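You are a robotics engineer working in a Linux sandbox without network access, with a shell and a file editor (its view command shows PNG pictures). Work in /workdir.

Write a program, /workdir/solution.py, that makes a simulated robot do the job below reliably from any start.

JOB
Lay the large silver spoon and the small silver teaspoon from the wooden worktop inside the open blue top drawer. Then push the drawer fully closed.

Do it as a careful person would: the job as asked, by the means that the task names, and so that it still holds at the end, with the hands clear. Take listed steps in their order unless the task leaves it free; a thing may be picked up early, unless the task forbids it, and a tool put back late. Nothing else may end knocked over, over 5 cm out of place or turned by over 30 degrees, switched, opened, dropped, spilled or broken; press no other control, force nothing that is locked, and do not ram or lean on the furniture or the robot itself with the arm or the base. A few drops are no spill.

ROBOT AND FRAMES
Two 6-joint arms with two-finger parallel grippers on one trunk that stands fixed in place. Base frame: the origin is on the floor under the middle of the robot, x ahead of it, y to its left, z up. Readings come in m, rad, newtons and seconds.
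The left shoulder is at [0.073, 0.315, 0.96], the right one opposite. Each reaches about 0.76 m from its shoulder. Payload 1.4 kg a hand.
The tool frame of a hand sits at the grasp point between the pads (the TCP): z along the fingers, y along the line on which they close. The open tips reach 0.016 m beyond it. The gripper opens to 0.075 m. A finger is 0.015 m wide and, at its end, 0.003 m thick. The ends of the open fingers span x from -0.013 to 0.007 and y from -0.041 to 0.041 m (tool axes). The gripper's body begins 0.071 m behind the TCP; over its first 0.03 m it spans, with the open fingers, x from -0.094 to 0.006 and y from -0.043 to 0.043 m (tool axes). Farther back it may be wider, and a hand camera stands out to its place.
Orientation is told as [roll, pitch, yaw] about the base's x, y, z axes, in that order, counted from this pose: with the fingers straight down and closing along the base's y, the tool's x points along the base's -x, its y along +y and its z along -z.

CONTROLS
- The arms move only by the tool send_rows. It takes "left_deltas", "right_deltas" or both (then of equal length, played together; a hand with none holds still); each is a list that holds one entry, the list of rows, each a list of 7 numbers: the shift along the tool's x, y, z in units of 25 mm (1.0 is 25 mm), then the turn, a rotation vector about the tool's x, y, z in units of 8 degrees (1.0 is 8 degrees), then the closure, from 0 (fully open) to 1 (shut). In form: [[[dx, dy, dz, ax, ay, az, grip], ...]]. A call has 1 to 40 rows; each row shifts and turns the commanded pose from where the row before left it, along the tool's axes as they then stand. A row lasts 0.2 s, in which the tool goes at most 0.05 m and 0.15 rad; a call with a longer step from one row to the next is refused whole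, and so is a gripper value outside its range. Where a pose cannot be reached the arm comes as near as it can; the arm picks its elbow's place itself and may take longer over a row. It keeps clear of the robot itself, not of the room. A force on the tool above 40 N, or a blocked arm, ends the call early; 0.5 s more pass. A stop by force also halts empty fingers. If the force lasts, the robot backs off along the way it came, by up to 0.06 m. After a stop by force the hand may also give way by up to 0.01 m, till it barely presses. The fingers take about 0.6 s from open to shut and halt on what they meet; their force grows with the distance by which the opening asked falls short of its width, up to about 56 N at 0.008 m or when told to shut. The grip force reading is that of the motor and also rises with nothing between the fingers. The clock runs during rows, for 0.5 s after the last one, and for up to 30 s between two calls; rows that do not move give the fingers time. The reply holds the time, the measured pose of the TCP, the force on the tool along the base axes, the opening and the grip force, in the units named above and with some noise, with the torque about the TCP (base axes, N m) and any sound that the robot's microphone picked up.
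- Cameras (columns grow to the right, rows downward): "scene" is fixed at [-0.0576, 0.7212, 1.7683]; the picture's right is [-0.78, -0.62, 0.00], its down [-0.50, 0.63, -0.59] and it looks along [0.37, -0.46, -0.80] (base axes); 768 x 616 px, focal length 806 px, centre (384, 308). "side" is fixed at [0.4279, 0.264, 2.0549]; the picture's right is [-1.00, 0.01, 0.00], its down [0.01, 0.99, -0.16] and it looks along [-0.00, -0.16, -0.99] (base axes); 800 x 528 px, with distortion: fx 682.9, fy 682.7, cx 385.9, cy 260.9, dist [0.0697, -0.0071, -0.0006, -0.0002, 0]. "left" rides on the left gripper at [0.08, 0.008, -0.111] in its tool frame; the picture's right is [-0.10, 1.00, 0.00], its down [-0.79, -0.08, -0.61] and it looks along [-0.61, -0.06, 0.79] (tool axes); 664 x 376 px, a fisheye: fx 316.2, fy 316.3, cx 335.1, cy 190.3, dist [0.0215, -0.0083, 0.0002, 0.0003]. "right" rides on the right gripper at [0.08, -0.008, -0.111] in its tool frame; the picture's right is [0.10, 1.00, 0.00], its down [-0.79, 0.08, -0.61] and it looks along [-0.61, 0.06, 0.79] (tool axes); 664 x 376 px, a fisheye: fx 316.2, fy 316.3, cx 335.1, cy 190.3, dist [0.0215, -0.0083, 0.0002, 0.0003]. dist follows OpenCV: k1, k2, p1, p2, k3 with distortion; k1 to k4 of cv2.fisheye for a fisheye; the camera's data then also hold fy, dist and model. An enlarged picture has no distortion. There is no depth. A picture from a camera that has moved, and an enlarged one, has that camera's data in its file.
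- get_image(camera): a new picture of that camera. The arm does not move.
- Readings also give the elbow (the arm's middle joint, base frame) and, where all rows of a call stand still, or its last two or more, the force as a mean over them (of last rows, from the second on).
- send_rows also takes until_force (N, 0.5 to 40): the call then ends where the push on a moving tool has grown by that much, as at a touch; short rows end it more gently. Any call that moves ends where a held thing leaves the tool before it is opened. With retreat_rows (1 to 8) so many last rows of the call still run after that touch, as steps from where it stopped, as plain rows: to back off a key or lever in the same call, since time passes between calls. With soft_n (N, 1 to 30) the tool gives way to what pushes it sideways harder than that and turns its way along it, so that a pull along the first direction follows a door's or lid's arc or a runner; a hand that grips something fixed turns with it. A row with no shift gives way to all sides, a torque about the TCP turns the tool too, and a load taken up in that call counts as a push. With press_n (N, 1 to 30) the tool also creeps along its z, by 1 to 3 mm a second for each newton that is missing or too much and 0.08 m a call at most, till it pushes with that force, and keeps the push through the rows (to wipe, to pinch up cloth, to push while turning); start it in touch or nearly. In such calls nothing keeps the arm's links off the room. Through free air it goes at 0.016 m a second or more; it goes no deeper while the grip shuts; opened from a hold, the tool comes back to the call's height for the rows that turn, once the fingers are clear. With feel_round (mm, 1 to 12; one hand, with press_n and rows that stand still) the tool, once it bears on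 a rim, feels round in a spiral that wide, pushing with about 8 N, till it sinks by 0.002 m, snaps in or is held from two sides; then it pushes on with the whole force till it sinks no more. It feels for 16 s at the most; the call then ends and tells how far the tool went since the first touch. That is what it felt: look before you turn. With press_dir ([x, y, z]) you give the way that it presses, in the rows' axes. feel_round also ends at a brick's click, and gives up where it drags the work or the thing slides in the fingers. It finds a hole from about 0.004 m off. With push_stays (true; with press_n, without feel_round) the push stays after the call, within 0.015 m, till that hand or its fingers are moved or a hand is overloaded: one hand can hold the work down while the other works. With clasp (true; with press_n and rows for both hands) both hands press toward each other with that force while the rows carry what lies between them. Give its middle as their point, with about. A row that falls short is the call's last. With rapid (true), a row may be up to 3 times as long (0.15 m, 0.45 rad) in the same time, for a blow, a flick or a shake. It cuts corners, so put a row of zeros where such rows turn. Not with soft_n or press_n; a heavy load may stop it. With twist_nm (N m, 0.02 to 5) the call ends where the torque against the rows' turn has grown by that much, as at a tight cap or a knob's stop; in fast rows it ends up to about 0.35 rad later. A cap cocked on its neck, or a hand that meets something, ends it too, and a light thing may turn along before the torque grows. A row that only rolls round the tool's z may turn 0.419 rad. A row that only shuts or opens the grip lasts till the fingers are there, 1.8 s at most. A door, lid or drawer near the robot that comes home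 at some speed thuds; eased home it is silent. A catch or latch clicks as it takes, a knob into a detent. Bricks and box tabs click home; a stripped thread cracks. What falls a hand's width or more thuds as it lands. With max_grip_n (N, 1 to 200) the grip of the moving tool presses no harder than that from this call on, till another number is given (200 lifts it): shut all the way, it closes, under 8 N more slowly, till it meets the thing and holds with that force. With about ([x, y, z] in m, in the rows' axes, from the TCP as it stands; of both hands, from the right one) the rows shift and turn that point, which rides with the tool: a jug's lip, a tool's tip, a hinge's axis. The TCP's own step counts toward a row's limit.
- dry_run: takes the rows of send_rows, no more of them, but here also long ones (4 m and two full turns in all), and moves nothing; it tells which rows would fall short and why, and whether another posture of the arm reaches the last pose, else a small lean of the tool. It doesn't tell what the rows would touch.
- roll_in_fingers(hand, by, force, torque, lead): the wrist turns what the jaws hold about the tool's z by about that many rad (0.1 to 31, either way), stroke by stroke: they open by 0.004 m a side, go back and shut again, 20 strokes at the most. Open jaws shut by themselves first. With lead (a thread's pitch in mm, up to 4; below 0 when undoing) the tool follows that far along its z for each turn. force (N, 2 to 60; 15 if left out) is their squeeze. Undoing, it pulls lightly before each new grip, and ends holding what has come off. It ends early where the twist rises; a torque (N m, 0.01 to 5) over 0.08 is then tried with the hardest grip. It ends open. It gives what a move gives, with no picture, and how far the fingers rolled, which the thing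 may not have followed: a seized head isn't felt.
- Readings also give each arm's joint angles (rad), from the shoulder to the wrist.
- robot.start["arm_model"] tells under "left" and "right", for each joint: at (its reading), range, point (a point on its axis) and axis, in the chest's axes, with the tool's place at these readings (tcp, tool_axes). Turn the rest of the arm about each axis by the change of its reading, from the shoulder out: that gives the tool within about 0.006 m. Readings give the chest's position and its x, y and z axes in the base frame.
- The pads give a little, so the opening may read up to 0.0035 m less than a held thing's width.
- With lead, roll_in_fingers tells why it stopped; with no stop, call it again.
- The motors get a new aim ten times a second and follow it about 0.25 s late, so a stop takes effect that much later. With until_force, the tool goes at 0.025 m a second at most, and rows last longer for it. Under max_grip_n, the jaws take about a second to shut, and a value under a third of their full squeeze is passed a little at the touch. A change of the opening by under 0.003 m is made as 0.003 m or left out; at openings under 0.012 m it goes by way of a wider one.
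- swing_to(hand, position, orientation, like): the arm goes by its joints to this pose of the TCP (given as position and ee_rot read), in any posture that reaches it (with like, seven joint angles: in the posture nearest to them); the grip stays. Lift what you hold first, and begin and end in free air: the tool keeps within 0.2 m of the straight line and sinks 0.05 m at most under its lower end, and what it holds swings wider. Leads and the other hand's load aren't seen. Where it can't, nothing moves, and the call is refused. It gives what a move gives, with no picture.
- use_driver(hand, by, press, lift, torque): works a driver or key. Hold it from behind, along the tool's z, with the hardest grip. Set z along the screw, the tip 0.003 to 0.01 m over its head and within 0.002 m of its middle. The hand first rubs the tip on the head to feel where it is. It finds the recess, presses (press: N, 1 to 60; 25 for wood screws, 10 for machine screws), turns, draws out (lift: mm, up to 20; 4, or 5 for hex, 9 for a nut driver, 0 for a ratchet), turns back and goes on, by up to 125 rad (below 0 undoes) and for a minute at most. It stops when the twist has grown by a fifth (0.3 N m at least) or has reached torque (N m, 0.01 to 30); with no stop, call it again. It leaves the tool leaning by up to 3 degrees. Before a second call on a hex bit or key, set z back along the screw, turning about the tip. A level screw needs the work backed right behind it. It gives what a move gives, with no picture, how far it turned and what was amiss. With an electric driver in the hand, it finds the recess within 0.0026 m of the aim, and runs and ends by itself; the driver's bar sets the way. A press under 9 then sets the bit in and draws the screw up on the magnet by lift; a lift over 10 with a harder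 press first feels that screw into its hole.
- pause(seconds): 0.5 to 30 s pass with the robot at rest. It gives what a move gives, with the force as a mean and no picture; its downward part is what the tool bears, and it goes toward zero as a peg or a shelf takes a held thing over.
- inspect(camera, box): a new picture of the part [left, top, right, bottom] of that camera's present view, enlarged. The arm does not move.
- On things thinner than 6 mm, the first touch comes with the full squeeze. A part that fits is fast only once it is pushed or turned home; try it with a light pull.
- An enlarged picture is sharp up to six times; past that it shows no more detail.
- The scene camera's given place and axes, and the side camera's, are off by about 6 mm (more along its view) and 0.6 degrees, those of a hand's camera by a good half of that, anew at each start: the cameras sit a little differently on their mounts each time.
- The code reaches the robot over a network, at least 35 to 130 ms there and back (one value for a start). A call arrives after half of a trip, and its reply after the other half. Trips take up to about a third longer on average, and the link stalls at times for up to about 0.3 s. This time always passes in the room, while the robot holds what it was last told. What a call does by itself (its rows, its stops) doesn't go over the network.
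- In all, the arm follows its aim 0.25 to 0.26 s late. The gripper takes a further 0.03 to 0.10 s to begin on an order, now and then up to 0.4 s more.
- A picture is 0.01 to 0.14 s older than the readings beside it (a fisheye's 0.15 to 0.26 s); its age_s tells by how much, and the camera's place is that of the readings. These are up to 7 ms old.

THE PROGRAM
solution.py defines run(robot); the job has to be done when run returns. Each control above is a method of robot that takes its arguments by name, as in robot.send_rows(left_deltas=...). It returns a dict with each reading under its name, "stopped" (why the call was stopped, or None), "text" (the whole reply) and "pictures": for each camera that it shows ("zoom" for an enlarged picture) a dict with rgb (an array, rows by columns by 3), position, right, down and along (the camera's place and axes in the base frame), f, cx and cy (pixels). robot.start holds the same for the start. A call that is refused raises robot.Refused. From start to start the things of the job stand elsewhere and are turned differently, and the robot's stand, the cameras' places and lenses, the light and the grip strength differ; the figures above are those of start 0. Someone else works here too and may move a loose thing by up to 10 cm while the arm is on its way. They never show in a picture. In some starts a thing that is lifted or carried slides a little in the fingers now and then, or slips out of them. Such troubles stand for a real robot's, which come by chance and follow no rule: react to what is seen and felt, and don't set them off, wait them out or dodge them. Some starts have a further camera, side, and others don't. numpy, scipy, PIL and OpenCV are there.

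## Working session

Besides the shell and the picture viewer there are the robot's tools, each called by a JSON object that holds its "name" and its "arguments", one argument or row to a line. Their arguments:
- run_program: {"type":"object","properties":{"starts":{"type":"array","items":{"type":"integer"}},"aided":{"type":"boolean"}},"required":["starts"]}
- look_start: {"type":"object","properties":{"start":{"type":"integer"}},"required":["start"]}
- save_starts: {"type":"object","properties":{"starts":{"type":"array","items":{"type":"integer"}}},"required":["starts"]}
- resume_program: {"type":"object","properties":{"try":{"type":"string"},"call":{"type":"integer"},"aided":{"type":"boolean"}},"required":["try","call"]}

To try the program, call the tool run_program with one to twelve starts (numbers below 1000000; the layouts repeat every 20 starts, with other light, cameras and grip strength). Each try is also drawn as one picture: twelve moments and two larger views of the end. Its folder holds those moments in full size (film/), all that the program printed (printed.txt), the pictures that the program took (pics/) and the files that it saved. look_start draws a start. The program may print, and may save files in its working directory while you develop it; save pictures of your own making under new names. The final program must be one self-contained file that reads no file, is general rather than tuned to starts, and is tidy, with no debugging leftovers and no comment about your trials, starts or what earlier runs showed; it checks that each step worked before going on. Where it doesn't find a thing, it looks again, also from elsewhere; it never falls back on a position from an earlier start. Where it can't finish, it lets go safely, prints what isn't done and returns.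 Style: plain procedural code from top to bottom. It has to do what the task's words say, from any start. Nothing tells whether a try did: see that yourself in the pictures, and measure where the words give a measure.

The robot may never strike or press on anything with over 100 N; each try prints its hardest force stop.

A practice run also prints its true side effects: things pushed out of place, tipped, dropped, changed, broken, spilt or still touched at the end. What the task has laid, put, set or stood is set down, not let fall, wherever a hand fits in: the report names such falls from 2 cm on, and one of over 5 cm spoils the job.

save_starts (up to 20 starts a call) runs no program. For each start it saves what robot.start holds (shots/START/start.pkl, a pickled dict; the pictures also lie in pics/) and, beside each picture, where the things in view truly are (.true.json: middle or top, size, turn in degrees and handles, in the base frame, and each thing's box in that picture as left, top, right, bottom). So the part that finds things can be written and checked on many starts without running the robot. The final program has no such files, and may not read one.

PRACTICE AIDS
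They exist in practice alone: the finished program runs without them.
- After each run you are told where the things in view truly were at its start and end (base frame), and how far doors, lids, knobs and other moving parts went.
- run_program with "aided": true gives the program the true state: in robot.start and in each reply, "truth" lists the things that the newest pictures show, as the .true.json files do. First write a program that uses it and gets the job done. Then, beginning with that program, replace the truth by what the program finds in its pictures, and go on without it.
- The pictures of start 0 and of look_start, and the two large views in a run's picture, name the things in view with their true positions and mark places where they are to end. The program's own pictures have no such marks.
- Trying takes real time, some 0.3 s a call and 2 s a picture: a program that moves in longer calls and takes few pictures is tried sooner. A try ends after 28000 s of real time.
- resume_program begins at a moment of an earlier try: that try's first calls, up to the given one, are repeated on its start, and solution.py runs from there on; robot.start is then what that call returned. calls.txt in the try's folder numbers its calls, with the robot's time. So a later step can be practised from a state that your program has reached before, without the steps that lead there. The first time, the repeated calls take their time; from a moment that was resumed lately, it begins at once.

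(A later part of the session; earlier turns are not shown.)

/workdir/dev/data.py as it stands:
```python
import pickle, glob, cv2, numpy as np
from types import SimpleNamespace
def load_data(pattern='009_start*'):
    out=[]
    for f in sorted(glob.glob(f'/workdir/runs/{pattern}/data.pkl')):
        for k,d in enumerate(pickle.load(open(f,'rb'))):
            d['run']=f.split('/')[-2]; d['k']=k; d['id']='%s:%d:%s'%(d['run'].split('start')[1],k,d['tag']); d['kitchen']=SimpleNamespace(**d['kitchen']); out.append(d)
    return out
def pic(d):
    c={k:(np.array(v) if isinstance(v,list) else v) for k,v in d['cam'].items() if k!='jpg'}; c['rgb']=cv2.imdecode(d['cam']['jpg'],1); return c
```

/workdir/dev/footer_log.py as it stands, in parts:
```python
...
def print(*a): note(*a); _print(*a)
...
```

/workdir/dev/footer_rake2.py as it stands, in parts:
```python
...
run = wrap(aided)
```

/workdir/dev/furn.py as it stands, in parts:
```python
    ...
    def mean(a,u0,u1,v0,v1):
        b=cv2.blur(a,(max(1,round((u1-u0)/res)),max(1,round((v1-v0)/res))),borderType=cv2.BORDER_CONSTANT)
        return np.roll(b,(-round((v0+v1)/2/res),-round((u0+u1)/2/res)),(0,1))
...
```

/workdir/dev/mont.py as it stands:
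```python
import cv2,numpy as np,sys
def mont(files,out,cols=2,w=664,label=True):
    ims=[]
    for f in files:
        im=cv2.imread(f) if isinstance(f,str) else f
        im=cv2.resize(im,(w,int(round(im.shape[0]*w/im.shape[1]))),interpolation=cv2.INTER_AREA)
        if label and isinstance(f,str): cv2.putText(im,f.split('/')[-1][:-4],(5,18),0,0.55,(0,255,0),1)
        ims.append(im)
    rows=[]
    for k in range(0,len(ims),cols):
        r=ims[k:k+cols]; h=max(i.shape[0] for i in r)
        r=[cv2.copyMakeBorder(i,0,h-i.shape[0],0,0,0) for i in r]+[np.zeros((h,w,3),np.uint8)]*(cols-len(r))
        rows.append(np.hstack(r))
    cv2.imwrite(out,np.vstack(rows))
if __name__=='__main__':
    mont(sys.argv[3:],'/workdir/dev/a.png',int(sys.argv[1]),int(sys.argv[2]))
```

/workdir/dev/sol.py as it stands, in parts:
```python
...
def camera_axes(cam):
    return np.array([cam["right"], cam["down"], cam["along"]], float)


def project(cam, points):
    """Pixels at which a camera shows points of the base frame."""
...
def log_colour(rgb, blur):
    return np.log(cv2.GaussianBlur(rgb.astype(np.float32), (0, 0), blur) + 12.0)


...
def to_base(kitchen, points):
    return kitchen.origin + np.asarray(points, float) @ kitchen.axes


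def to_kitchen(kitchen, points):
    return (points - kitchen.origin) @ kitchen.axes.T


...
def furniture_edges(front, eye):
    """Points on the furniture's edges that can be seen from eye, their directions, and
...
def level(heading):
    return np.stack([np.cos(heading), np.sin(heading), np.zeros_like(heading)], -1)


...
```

View /workdir/dev/a.png

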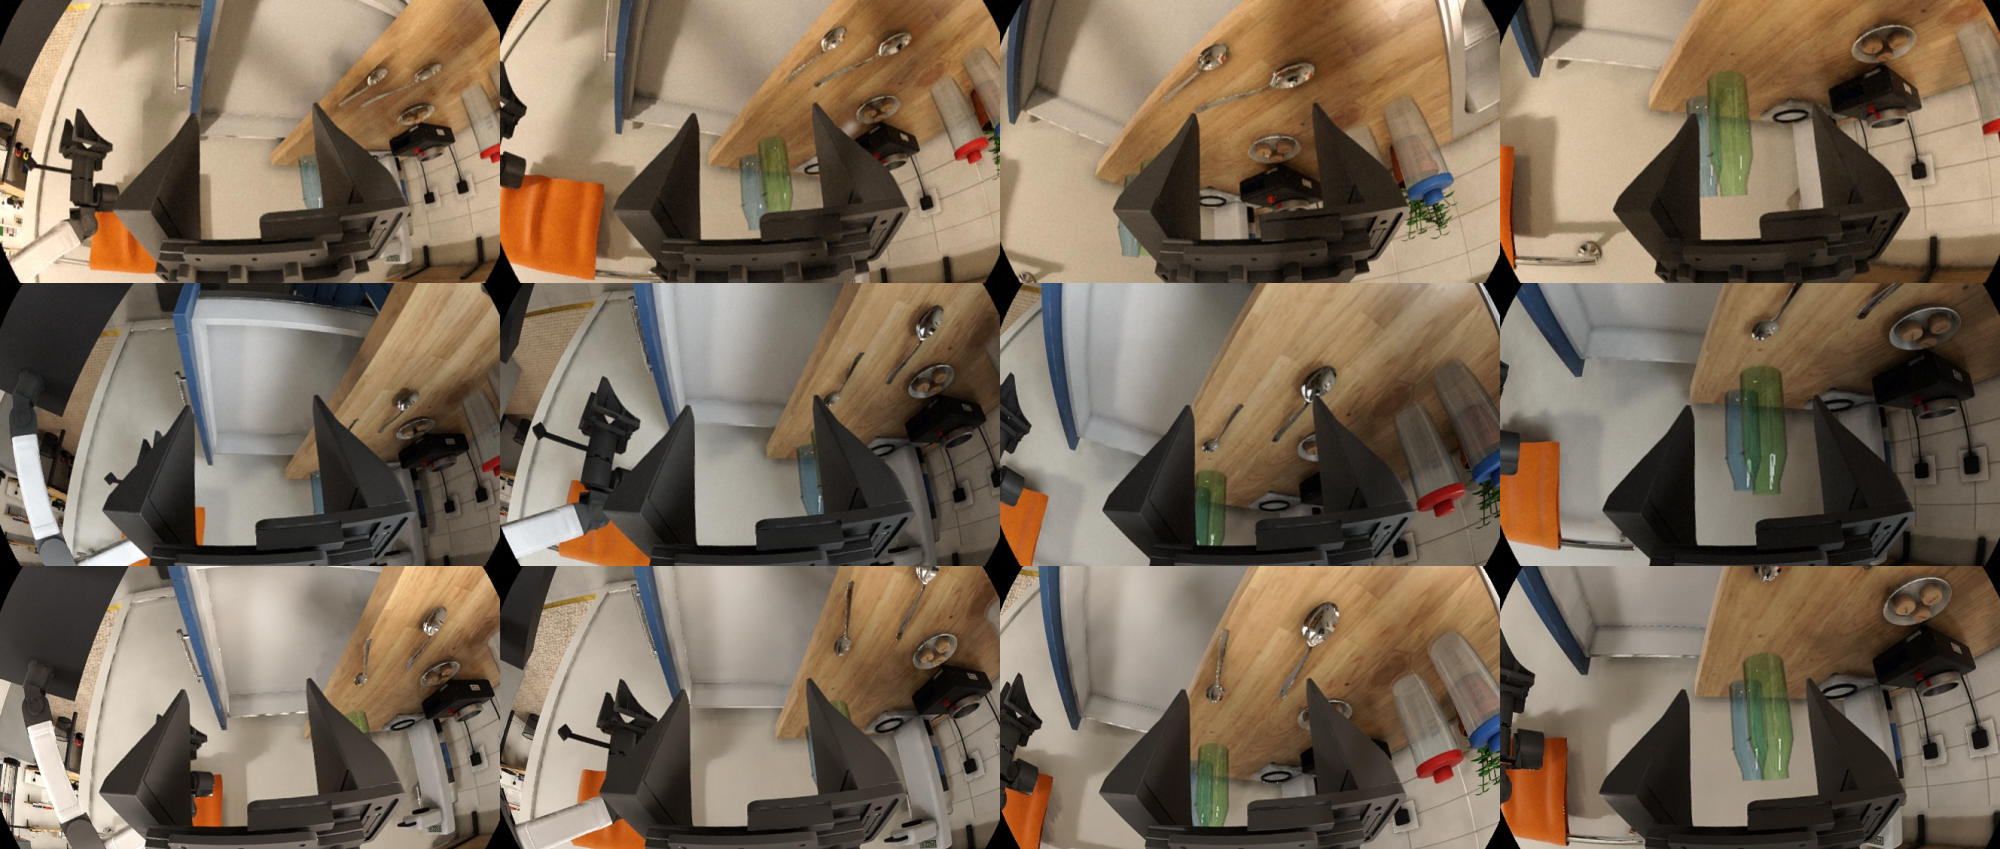

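```bash
cd /workdir/dev; cat > parts/35_handcam.py <<'E'


# ---------------------------------------------------------------- the hand's camera

def hand_mask(cam, position, rotation, opening):
    """1 where the picture shows the room, 0 where the hand or the lens's rim hides it."""
    height, width = cam["rgb"].shape[:2]
    columns, rows = np.meshgrid(np.arange(width) - cam["cx"], np.arange(height) - cam["cy"])
    mask = (np.hypot(columns, rows) < 1.06 * cam["f"]).astype(np.uint8)
    finger = np.array([[0.006, -0.001, 0.017], [0.006, 0.004, 0.017], [0.006, -0.001, -0.07], [0.006, 0.012, -0.03],
                       [0.006, 0.025, -0.058], [0.006, 0.015, -0.072], [-0.09, -0.001, -0.07]])
    parts = [(finger + [0, opening / 2, 0]) * [1, side, 1] for side in (-1, 1)]
    parts.append([[x, y, z] for x in (0.006, -0.09) for y in (-0.043, 0.043) for z in (-0.064, -0.13)])
    for part in parts:
        outline = cv2.convexHull(project(cam, position + np.array(part) @ rotation.T).astype(np.int32))
        cv2.fillConvexPoly(mask, outline, 0)
    return cv2.erode(mask, np.ones((5, 5), np.uint8))


def sight_lines(cam, pixels):
    """Unit vectors along which the hand's camera sees pixels."""
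    matrix = np.array([[cam["f"], 0, cam["cx"]], [0, cam["fy"], cam["cy"]], [0, 0, 1]])
    flat = cv2.fisheye.undistortPoints(np.float64(pixels).reshape(-1, 1, 2), matrix, np.float64(cam["dist"]))
    lines = np.insert(flat.reshape(-1, 2), 2, 1, axis=1) @ camera_axes(cam)
    return (lines / np.linalg.norm(lines, axis=1)[:, None]).reshape(np.shape(pixels)[:-1] + (3,))


def wrist_error(cam, kitchen):
    """The turn from the hand's read orientation to its true one: it makes the straight
    lines of the picture run along the kitchen's axes."""
    grey = (60 * log_colour(cam["rgb"], 0.5).mean(2) - 140).clip(0, 255).astype(np.uint8)
    found = cv2.createLineSegmentDetector(quant=1.0).detect(grey)[0]
    ends = np.zeros((0, 2, 2)) if found is None else found.reshape(-1, 2, 2)
    x, y = ends.mean(1).astype(int).T
    ends = ends[(np.linalg.norm(ends[:, 0] - ends[:, 1], axis=1) > 12) & (cam["mask"][y, x] > 0)]
    first, last = np.moveaxis(sight_lines(cam, ends), 1, 0)
    length = np.linalg.norm(first - last, axis=1)
    normal, middle = np.cross(first, last) / length[:, None], (first + last) / 2

    def cost(turn, spread):
        axes = Rotation.from_rotvec(-turn).apply(kitchen.axes)
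        miss = (normal @ axes.T) ** 2 / (1.05 - (middle @ axes.T) ** 2)
        width = spread ** 2 + (0.001 / length) ** 2
        return 0.05 * (turn @ turn) / 0.07 ** 2 - (length * np.exp(-miss.min(1) / (2 * width))).sum()

    turn = np.zeros(3)
    for spread in (0.06, 0.03, 0.012):
        turn = minimize(cost, turn, args=(spread,)).x
    return Rotation.from_rotvec(turn).as_matrix(), -cost(turn, spread)


def turned_camera(cam, turn, pivot):
    """The camera as it stands after a turn about a point."""
    axes = {name: turn @ cam[name] for name in ("right", "down", "along")}
    return {**cam, **axes, "position": pivot + turn @ (cam["position"] - pivot)}
E
cat parts/*.py > sol.py; cat > t_man.py <<'E'
from sol import *
from data import *
from mont import mont
import sys,time
np.set_printoptions(precision=1,suppress=True,linewidth=220)
D=load_data(); run=None; ims=[]
for d in D:
    if d['cam'].get('model')!='fisheye': continue
    c=pic(d); p,R=d['pose']; c['mask']=hand_mask(c,p,R,d['opening']); t=time.time()
    E,s=wrist_error(c,d['kitchen']); rv=Rotation.from_matrix(E).as_rotvec()
    if d['run']!=run: run=d['run']; print('\n'+run[-3:],end=' ')
    print(d['tag'],'%.1f,%.1f,%.1f(%.0f)'%(*np.degrees(rv@R),s),end=' ')
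    if d['run'].endswith(sys.argv[1]) and len(ims)<12:
        c2=turned_camera(c,E,p); im=c['rgb'][:,:,::-1].copy(); im[c['mask']==0]//=2; im[c['mask']==0]+=np.uint8([60,0,0])
        P=furniture_edges(d['kitchen'].front,to_kitchen(d['kitchen'],c2['position']))[0]
        for q in project(c2,to_base(d['kitchen'],P)): cv2.circle(im,tuple(np.int32(q)),1,(0,0,255),-1)
        for n in('spoon','teaspoon'):
            tt=d['truth'][n]
            for a in(-.5,.5): cv2.circle(im,tuple(np.int32(project(c2,np.array([*tt['centre'][:2],0.913 if a<0 else .921])+a*tt['size'][0]*level(np.radians(tt['yaw']))))),3,(0,255,0),1)
        ims.append(im)
mont(ims,'a.png',3,664); print(time.time()-t)
E
python3 t_man.py 101
```

```text
100 S1 -1.8,-2.8,0.2(9) S2 -1.7,-2.8,0.1(7) S3 -1.0,-1.9,-0.4(5) S4 -2.0,-2.6,-0.0(7) L0 -1.4,0.7,1.6(10) L1 -1.4,0.6,1.1(9) L2 -1.8,0.6,0.7(7) T -1.8,0.4,1.4(6) L0 -2.6,-0.1,0.6(8) L1 -2.3,-0.5,0.5(7) L2 -2.7,-0.5,0.7(7) L0 -2.5,0.1,0.8(9) L1 -2.6,-0.3,0.6(8) L2 -2.3,-0.3,0.5(7) T -2.5,-0.3,0.5(6) 
101 S1 0.3,1.0,-0.9(10) S2 0.6,1.2,-1.0(7) S3 1.0,1.4,-0.9(6) S4 0.2,1.5,-1.1(9) L0 1.5,0.1,-1.4(10) L1 1.2,0.1,-1.7(9) L2 1.4,0.5,-2.0(8) T 1.3,0.5,-1.7(8) L0 1.1,0.4,-1.5(8) L1 0.8,0.5,-1.6(8) L2 1.1,0.8,-1.4(7) T 1.0,0.5,-1.6(6) 
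102 S1 0.1,2.2,-1.5(10) S2 0.3,2.2,-1.2(9) S3 0.8,2.7,-1.6(6) S4 0.5,2.5,-1.5(9) L0 1.6,2.1,-2.0(5) L1 1.3,2.3,-2.0(4) L2 1.7,2.2,-2.0(5) L0 1.9,1.9,-2.2(7) L1 1.7,1.7,-1.6(4) L2 1.7,1.8,-2.4(4) T 1.9,1.7,-2.4(4) L0 1.4,1.7,-2.3(9) L1 1.4,1.5,-2.7(8) L2 1.3,1.7,-2.6(7) T 0.7,1.9,-1.9(6) 
103 S1 -0.4,3.7,-1.8(9) S2 -0.0,3.6,-1.7(9) S3 0.7,4.2,-2.1(6) S4 0.2,4.2,-1.9(9) L0 1.8,3.7,-2.9(7) L1 1.4,3.8,-3.1(7) L2 1.3,3.9,-3.5(5) L0 1.9,3.3,-3.0(8) L1 1.5,3.3,-2.9(6) L2 2.0,3.9,-2.7(6) T 0.5,3.1,-2.5(4) L0 1.7,2.9,-3.7(8) L1 1.8,3.2,-3.2(9) L2 2.1,3.5,-3.4(7) T 1.0,2.9,-3.7(6) 
104 S1 -0.2,-2.2,1.6(9) S2 0.1,-2.5,1.4(8) S3 0.3,-2.2,1.7(7) S4 -0.0,-1.9,1.4(9) L0 -1.0,-1.1,2.5(9) L1 -1.1,-1.2,2.3(8) L2 -1.4,-1.5,1.6(9) L0 -0.8,-1.2,1.7(9) L1 -0.6,-1.1,2.2(8) L2 -0.6,-1.2,2.0(8) T -0.1,-0.8,2.0(6) L0 -1.2,-1.5,2.0(9) L1 -0.9,-1.3,1.8(8) L2 -1.2,-1.6,1.8(8) T -1.3,-1.4,1.8(6) 
105 S1 -0.8,2.4,3.9(10) S2 -0.7,2.6,4.4(8) S3 -0.6,2.2,3.9(7) S4 0.0,2.7,4.0(9) L0 1.3,1.6,3.1(9) L1 1.1,1.9,3.0(9) L2 0.0,1.8,1.8(6) T 0.3,2.1,2.1(6) L0 0.6,2.2,3.0(9) L1 0.6,2.3,3.2(8) L2 0.7,2.7,3.3(6) T 0.3,2.6,3.3(5) 
106 S1 0.3,-0.4,3.4(7) S2 0.5,-0.5,3.6(9) S3 0.6,-0.6,3.3(7) S4 0.4,-0.2,3.2(10) L0 0.1,-1.1,3.4(9) L1 0.5,-0.9,3.4(8) L2 0.2,-1.1,3.4(7) T -0.2,-1.0,3.2(7) L0 0.4,-0.9,3.2(10) L1 0.8,-0.9,3.3(8) L2 0.2,-0.9,3.0(7) T -0.3,-1.5,2.1(6) 
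107 S1 -0.7,2.8,0.4(10) S2 -0.7,2.7,0.2(8) S3 -0.2,3.2,0.2(8) S4 -0.4,3.2,0.1(9) L0 1.7,2.7,-1.6(10) L1 1.5,2.9,-1.5(8) L2 2.4,3.7,-0.8(9) T 2.4,3.8,-0.5(7) L0 1.6,2.5,-1.0(8) L1 1.6,2.7,-1.2(7) L2 1.1,3.0,-0.7(6) T 1.0,2.6,-1.2(5) 
108 S1 0.3,1.8,3.6(9) S2 0.4,1.7,3.8(9) S3 0.7,1.7,3.7(6) S4 0.5,2.1,3.5(9) L0 1.4,0.7,3.3(8) L1 1.6,1.1,3.0(7) L2 1.4,0.9,3.0(7) L0 1.6,0.8,2.8(8) L1 1.1,0.7,2.5(7) L2 0.3,0.9,2.2(7) T 0.1,0.7,1.9(5) L0 2.0,-0.2,2.8(8) L1 1.7,0.5,2.8(8) L2 1.6,0.5,2.9(8) T 1.3,0.6,2.8(7) 
109 S1 -0.2,1.3,-0.8(11) S2 0.1,1.6,-0.5(9) S3 0.7,2.0,-0.6(7) S4 0.0,1.3,-1.0(6) L0 0.5,1.3,-1.2(9) L1 0.7,1.5,-1.1(9) L2 1.1,2.0,-0.8(7) T 0.2,1.5,-1.1(7) L0 1.1,1.9,-1.0(8) L1 0.5,1.7,-1.3(7) L2 0.7,1.8,-1.1(8) 0.20342588424682617
```

View /workdir/dev/a.png

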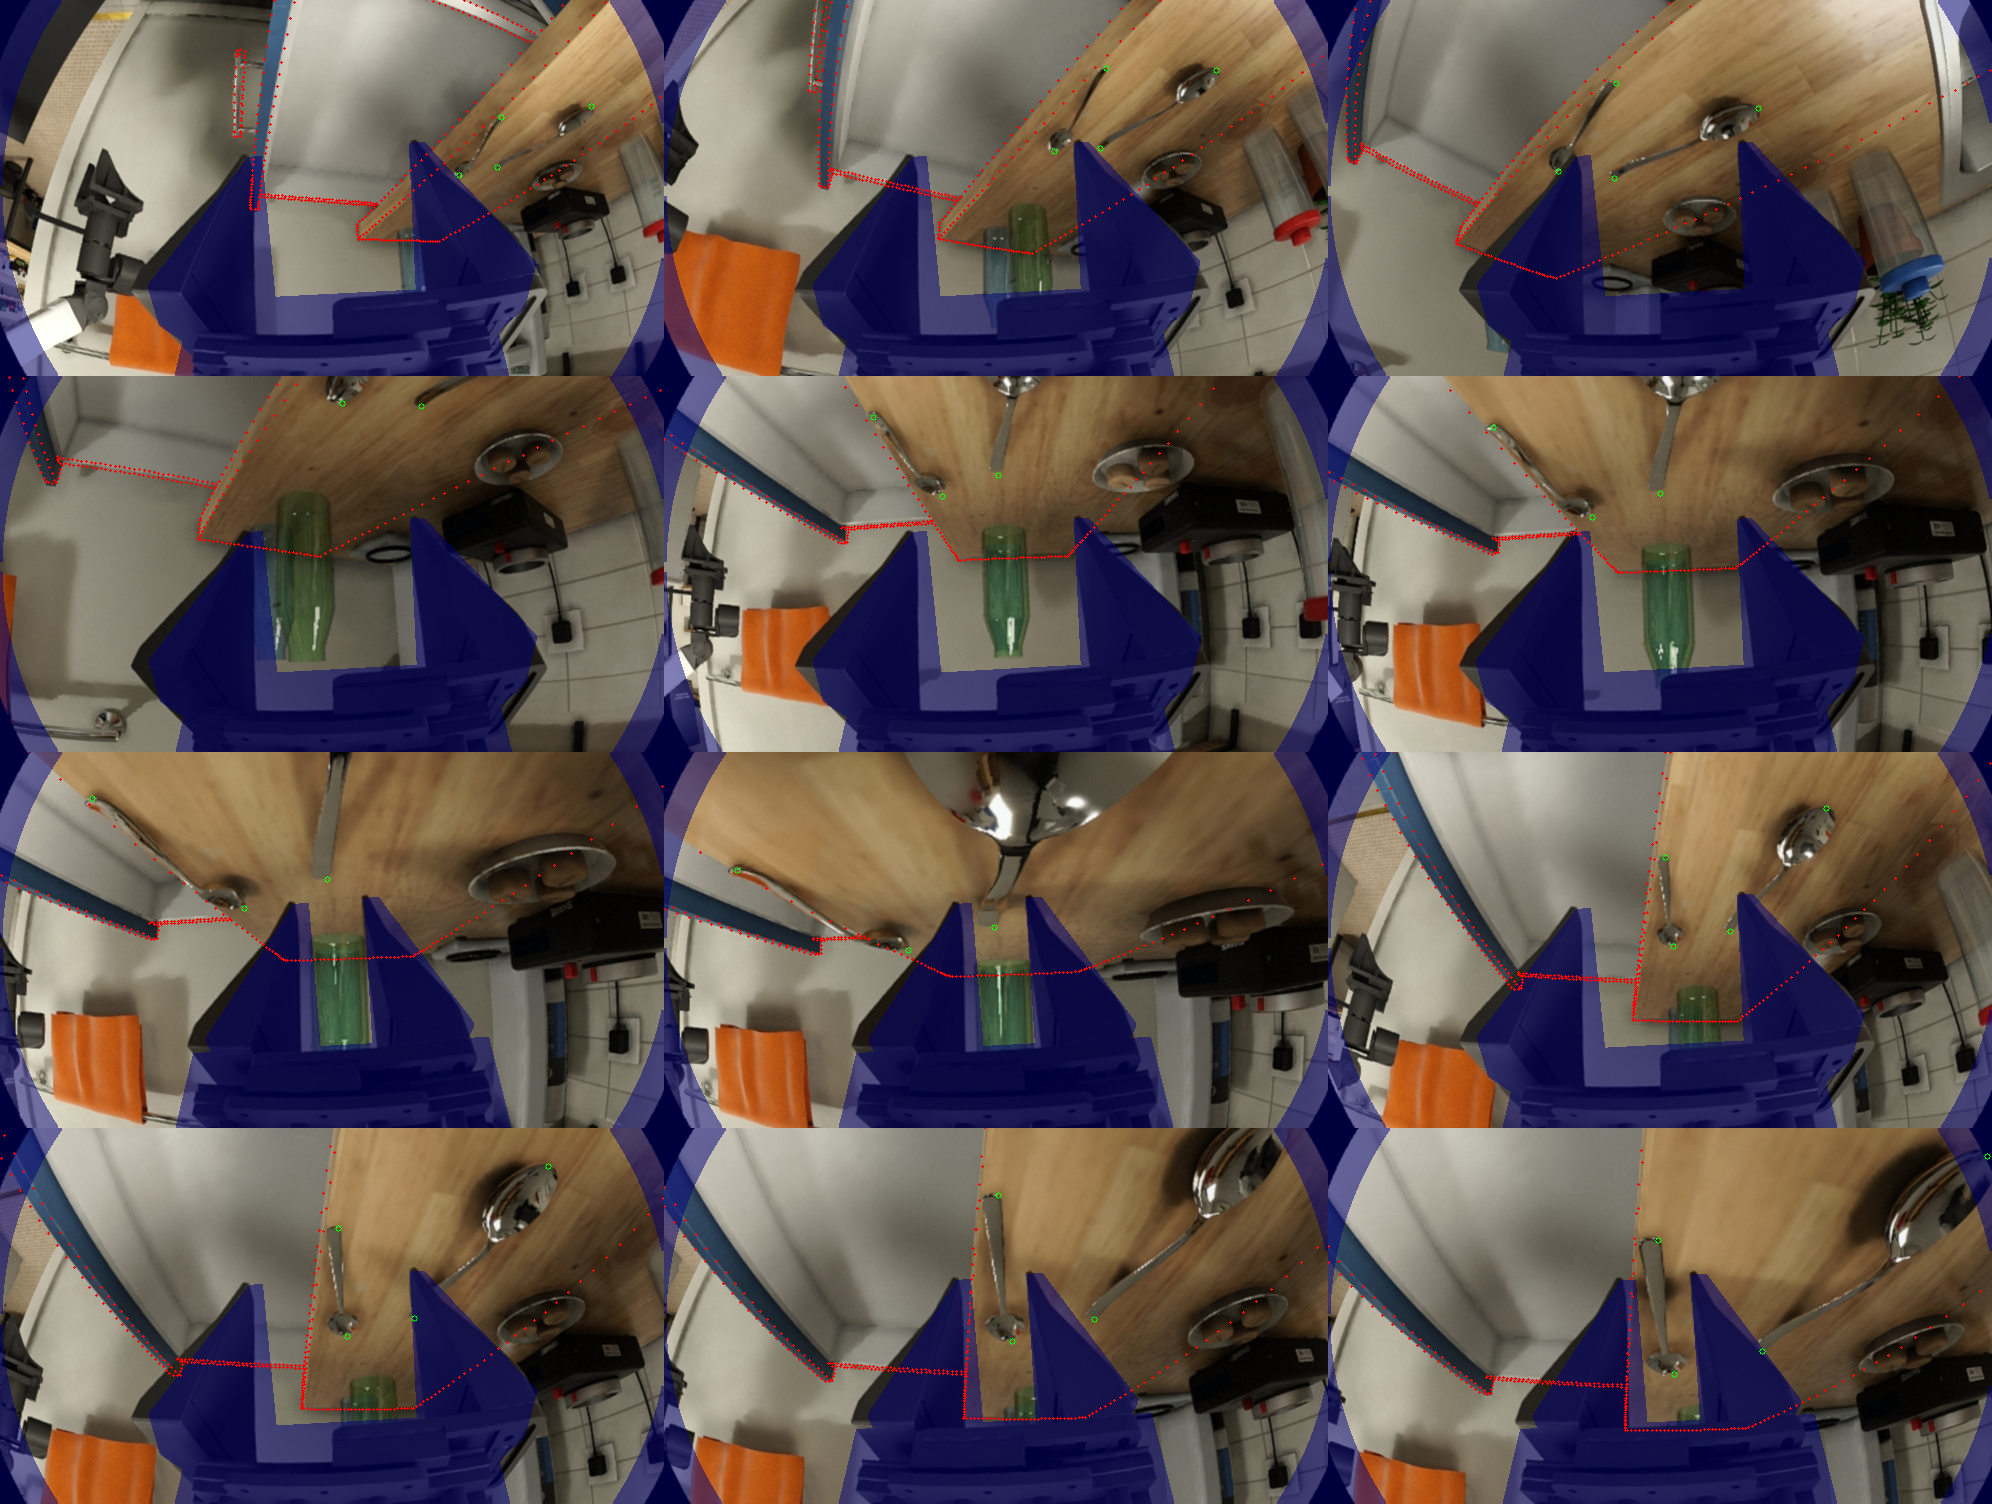

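```bash
cd /workdir/dev; ls; wc -l parts/*; cat parts/00_head.py parts/10_cam.py parts/20_drawer.py
```

```text
a.png
b.png
cam.py
data.py
footer_aided1.py
footer_data.py
footer_grip.py
footer_log.py
footer_rake.py
footer_rake2.py
footer_zoom.py
furn.py
ik.py
kin.py
lib0.py
mont.py
overlay.py
parts
scene_0.png
scene_12.png
scene_16.png
scene_4.png
scene_8.png
side.png
sol.py
t_furn.py
t_man.py
t_plan.py
t_push.py
t_reach.py
   24 parts/00_head.py
   42 parts/10_cam.py
  142 parts/20_drawer.py
  187 parts/30_arm.py
   55 parts/35_handcam.py
  117 parts/50_plan.py
  567 total
"""Lay the spoon and the teaspoon from the worktop in the open drawer, then push it shut.

The left arm does the work. A fixed camera finds the drawer and the spoons, the hand's
camera guides each grasp, and every height is taken by touch.

The "kitchen frame" has its origin under the worktop's front edge at the drawer's middle:
u runs to the right along the edge, v into the worktop, z up from the floor.
"""
from types import SimpleNamespace

import cv2
import numpy as np
from scipy.optimize import least_squares, minimize
from scipy.spatial.transform import Rotation

UP = np.array([0.0, 0.0, 1.0])

# Furniture (m).
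WORKTOP_Z, WORKTOP_UNDER_Z = 0.91, 0.87
DRAWER_FLOOR_Z, DRAWER_WALL_Z = 0.76, 0.842
FRONT_FOOT_Z, FRONT_TOP_Z = 0.725, 0.867
FRONT_HALF, INSIDE_HALF = 0.298, 0.2615
SHUT_V = 0.041                      # the front's face lies this far under the worktop when shut


# ---------------------------------------------------------------- cameras

def camera_axes(cam):
    return np.array([cam["right"], cam["down"], cam["along"]], float)


def project(cam, points):
    """Pixels at which a camera shows points of the base frame."""
    x, y, z = np.moveaxis((points - cam["position"]) @ camera_axes(cam).T, -1, 0)
    if cam.get("model") == "fisheye":
        radius = np.hypot(x, y) + 1e-12
        angle = np.arctan2(radius, z)
        scale = angle * np.polyval([*cam["dist"][::-1], 1.0], angle ** 2) / radius
        x, y = x * scale, y * scale
    else:
        z = np.maximum(z, 1e-3)
        x, y = x / z, y / z
        if "dist" in cam:
            k1, k2, _, _, k3 = cam["dist"]
            scale = np.polyval([k3, k2, k1, 1.0], np.minimum(x * x + y * y, 2.0))
            x, y = x * scale, y * scale
    return np.stack([cam["cx"] + cam["f"] * x, cam["cy"] + cam.get("fy", cam["f"]) * y], -1)


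def sample(cam, image, points):
    """Values of an image of that camera at points of the base frame; 0 outside of it."""
    pixels = project(cam, points).astype(np.float32)
    grid = pixels.reshape(pixels.shape[0], -1, 2)
    values = cv2.remap(image, grid[..., 0], grid[..., 1], cv2.INTER_LINEAR)
    return values.reshape(pixels.shape[:-1] + image.shape[2:])


def level_axes(yaw):
    """Rows: the level direction at that yaw, the one to its left, and up."""
    c, s = np.cos(yaw), np.sin(yaw)
    return np.array([[c, s, 0.0], [-s, c, 0.0], [0.0, 0.0, 1.0]])


def log_colour(rgb, blur):
    return np.log(cv2.GaussianBlur(rgb.astype(np.float32), (0, 0), blur) + 12.0)


# ---------------------------------------------------------------- finding the drawer

def furniture(front):
    """Boxes (low corner, high corner) in the kitchen frame, with the drawer's face at v = front."""
    wall = INSIDE_HALF + 0.015
    return np.array([
        [[-2.0, 0.0, WORKTOP_UNDER_Z], [0.345, 0.62, WORKTOP_Z]],
        [[-FRONT_HALF, front, FRONT_FOOT_Z], [FRONT_HALF, front + 0.019, FRONT_TOP_Z]],
        [[-wall, front + 0.019, 0.748], [-INSIDE_HALF, front + 0.5, DRAWER_WALL_Z]],
        [[INSIDE_HALF, front + 0.019, 0.748], [wall, front + 0.5, DRAWER_WALL_Z]],
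        [[-0.1, front - 0.041, 0.790], [0.1, front - 0.029, 0.802]],
        [[-wall, front + 0.019, 0.748], [wall, front + 0.033, DRAWER_WALL_Z]],
        [[-wall, front + 0.019, 0.748], [wall, front + 0.5, DRAWER_FLOOR_Z]],
    ])


def make_kitchen(x, y, yaw, front):
    return SimpleNamespace(origin=np.array([x, y, 0.0]), yaw=yaw, axes=level_axes(yaw), front=front)


def to_base(kitchen, points):
    return kitchen.origin + np.asarray(points, float) @ kitchen.axes


def to_kitchen(kitchen, points):
    return (points - kitchen.origin) @ kitchen.axes.T


def guess_kitchens(cam):
    """Likeliest places where a wooden edge, a pale gap and a blue strip run side by side."""
    colour = log_colour(cam["rgb"], 0.8)
    warmth = colour[..., 0] - colour[..., 2]
    warmth -= np.percentile(warmth, 35)
    wood, blue = np.clip((warmth - 0.15) / 0.25, 0, 1), np.clip((-warmth - 0.15) / 0.25, 0, 1)
    pale = (1 - wood - blue) * np.clip(cam["rgb"].max(2) / 60.0, 0, 1)
    kinds = np.dstack([wood, blue, pale]).astype(np.float32)
    cell, middle = 0.007, np.array([0.4, 0.15, 0.0])
    steps = np.arange(-0.8, 0.8, cell)
    u, v = np.meshgrid(steps, steps)
    gaps = np.arange(round(0.15 / cell), round(0.44 / cell))

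    def band(image, half, near, far):
        size = (round(2 * half / cell), round((far - near) / cell))
        mean = cv2.blur(np.ascontiguousarray(image), size, borderType=cv2.BORDER_CONSTANT)
        return np.roll(mean, -round((near + far) / 2 / cell), 0)

    guesses = []
    for yaw in np.radians(np.arange(-180, 180, 3)):
        axes = level_axes(yaw)
        grid = middle + np.stack([u, v, 0 * u], -1) @ axes
        low = sample(cam, kinds, grid + UP * FRONT_TOP_Z)
        high = sample(cam, kinds, grid + UP * WORKTOP_Z)
        rim = np.where((v > (cam["position"] - middle) @ axes[1])[..., None], low, high)
        edge = (band(rim[..., 0], 0.3, 0, 0.021) + band(rim[..., 2], 0.24, -0.021, 0)
                + band(high[..., 0], 0.3, 0.01, 0.07))
        edge[(grid @ axes[1] < 0.25) | (np.linalg.norm(grid, axis=2) > 1.0)] = -9
        front = (2 * band(low[..., 1], FRONT_HALF, 0, 0.021) - band(low[..., 1], 0.24, 0.028, 0.049)
                 + band(low[..., 2], 0.24, 0.028, 0.15))
        fronts = np.stack([np.roll(front, gap, 0) for gap in gaps])
        total = edge + fronts.max(0)
        at = np.unravel_index(total.argmax(), total.shape)
        guesses.append((total[at], *grid[at][:2], yaw, -cell * gaps[fronts[(..., *at)].argmax()]))
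    guesses = np.array(guesses)
    score = guesses[:, 0]
    peaks = guesses[(score >= np.roll(score, 1)) & (score > np.roll(score, -1))]
    return peaks[np.argsort(-peaks[:, 0])[:2]]


def furniture_edges(front, eye):
    """Points on the furniture's edges that can be seen from eye, their directions, and
    whether they slide with the drawer (all in the kitchen frame)."""
    boxes = furniture(front)
    points, directions, slides = [], [], []
    for index, box in enumerate(boxes[:5]):
        low, high = np.maximum(box[0], [-0.6, -1, 0]), np.minimum(box[1], [1, 0.25, 1])
        for axis in range(3):
            for corner in ((0, 0), (0, 1), (1, 0), (1, 1)):
                start = np.where(np.insert(corner, axis, 0), high, low)
                spacing = 0.02 if axis == 0 else 0.008
                for along in np.arange(low[axis] + 0.004, high[axis], spacing):
                    points.append(np.where(np.arange(3) == axis, along, start))
                    directions.append(np.eye(3)[axis])
                    slides.append(index > 0)
    points = np.array(points)
    solid = np.vstack([boxes, [[[-2, SHUT_V, 0], [0.32, 0.6, WORKTOP_UNDER_Z]]]])
    reach = (solid[None] + [[0.001], [-0.001]] - points[:, None, None]) / (eye - points)[:, None, None]
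    enter, leave = reach.min(2).max(2), reach.max(2).min(2)
    seen = ~np.any((enter < leave) & (leave > 0), 1)
    return points[seen], np.array(directions)[seen], np.array(slides)[seen]


def edge_maps(cam, spread):
    """For each of 12 directions, how clearly the picture has an edge that runs that way."""
    colour = log_colour(cam["rgb"], 0.8)
    gx, gy = (cv2.Sobel(colour, cv2.CV_32F, *order) / 8 for order in ((1, 0), (0, 1)))
    maps = []
    for angle in np.arange(12) * np.pi / 12:
        across = np.abs(gy * np.cos(angle) - gx * np.sin(angle)).max(2)
        along = np.abs(gx * np.cos(angle) + gy * np.sin(angle)).max(2)
        strength = np.maximum(across - 2.5 * along, 0)
        strength = cv2.GaussianBlur((strength / (strength + 0.03)).astype(np.float32), (0, 0), spread)
        maps.append(strength - cv2.GaussianBlur(strength, (0, 0), 12))
    return np.array(maps)


def fit_kitchen(cam, guess, coarse, fine):
    """Lay the furniture's edges on the picture, starting from a guess."""
    start = make_kitchen(*guess)
    points, directions, slides = furniture_edges(start.front, to_kitchen(start, cam["position"]))

    def agreement(shift, maps):
        du, dv, turn, slide, dz = shift
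        axes = level_axes(start.yaw + turn)
        world = to_base(start, [du, dv, dz]) + (points + np.outer(slides, [0, slide, 0])) @ axes
        pixels = project(cam, world)
        run = project(cam, world + 0.005 * directions @ axes) - pixels
        way = np.round(np.arctan2(run[:, 1], run[:, 0]) * 12 / np.pi).astype(int) % 12
        x, y = np.round(pixels).astype(int).T
        shown = (x >= 0) & (y >= 0) & (x < maps.shape[2]) & (y < maps.shape[1])
        return maps[way[shown], y[shown], x[shown]].sum() / len(points)

    def climb(shift, maps, size):
        simplex = shift + np.vstack([np.zeros(5), np.diag([1, 1, 2, 1, 1]) * size])
        return minimize(lambda s: (s[4] / 0.15) ** 2 - agreement(s, maps), shift, method="Nelder-Mead",
                        options=dict(initial_simplex=simplex, xatol=5e-4, maxfev=300))

    tries = [np.array([du, dv, turn, slide, 0]) for du in np.arange(-0.28, 0.281, 0.007)
             for dv in (-0.014, -0.007, 0, 0.007) for turn in (-0.02, 0, 0.02) for slide in (0, 0.008)]
    tries.sort(key=lambda shift: -agreement(shift, coarse))
    best = min((climb(climb(shift, coarse, 0.008).x, fine, 0.003) for shift in tries[:60:6]),
               key=lambda result: result.fun)
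    du, dv, turn, slide, _ = best.x
    return -best.fun, make_kitchen(*to_base(start, [du, dv, 0])[:2], start.yaw + turn, start.front + slide)


def find_kitchen(cam):
    """The kitchen's place as one picture shows it, and how well its edges fit."""
    coarse, fine = edge_maps(cam, 2.5), edge_maps(cam, 1.0)
    return max((fit_kitchen(cam, guess[1:], coarse, fine) for guess in guess_kitchens(cam)),
               key=lambda fit: fit[0])
```

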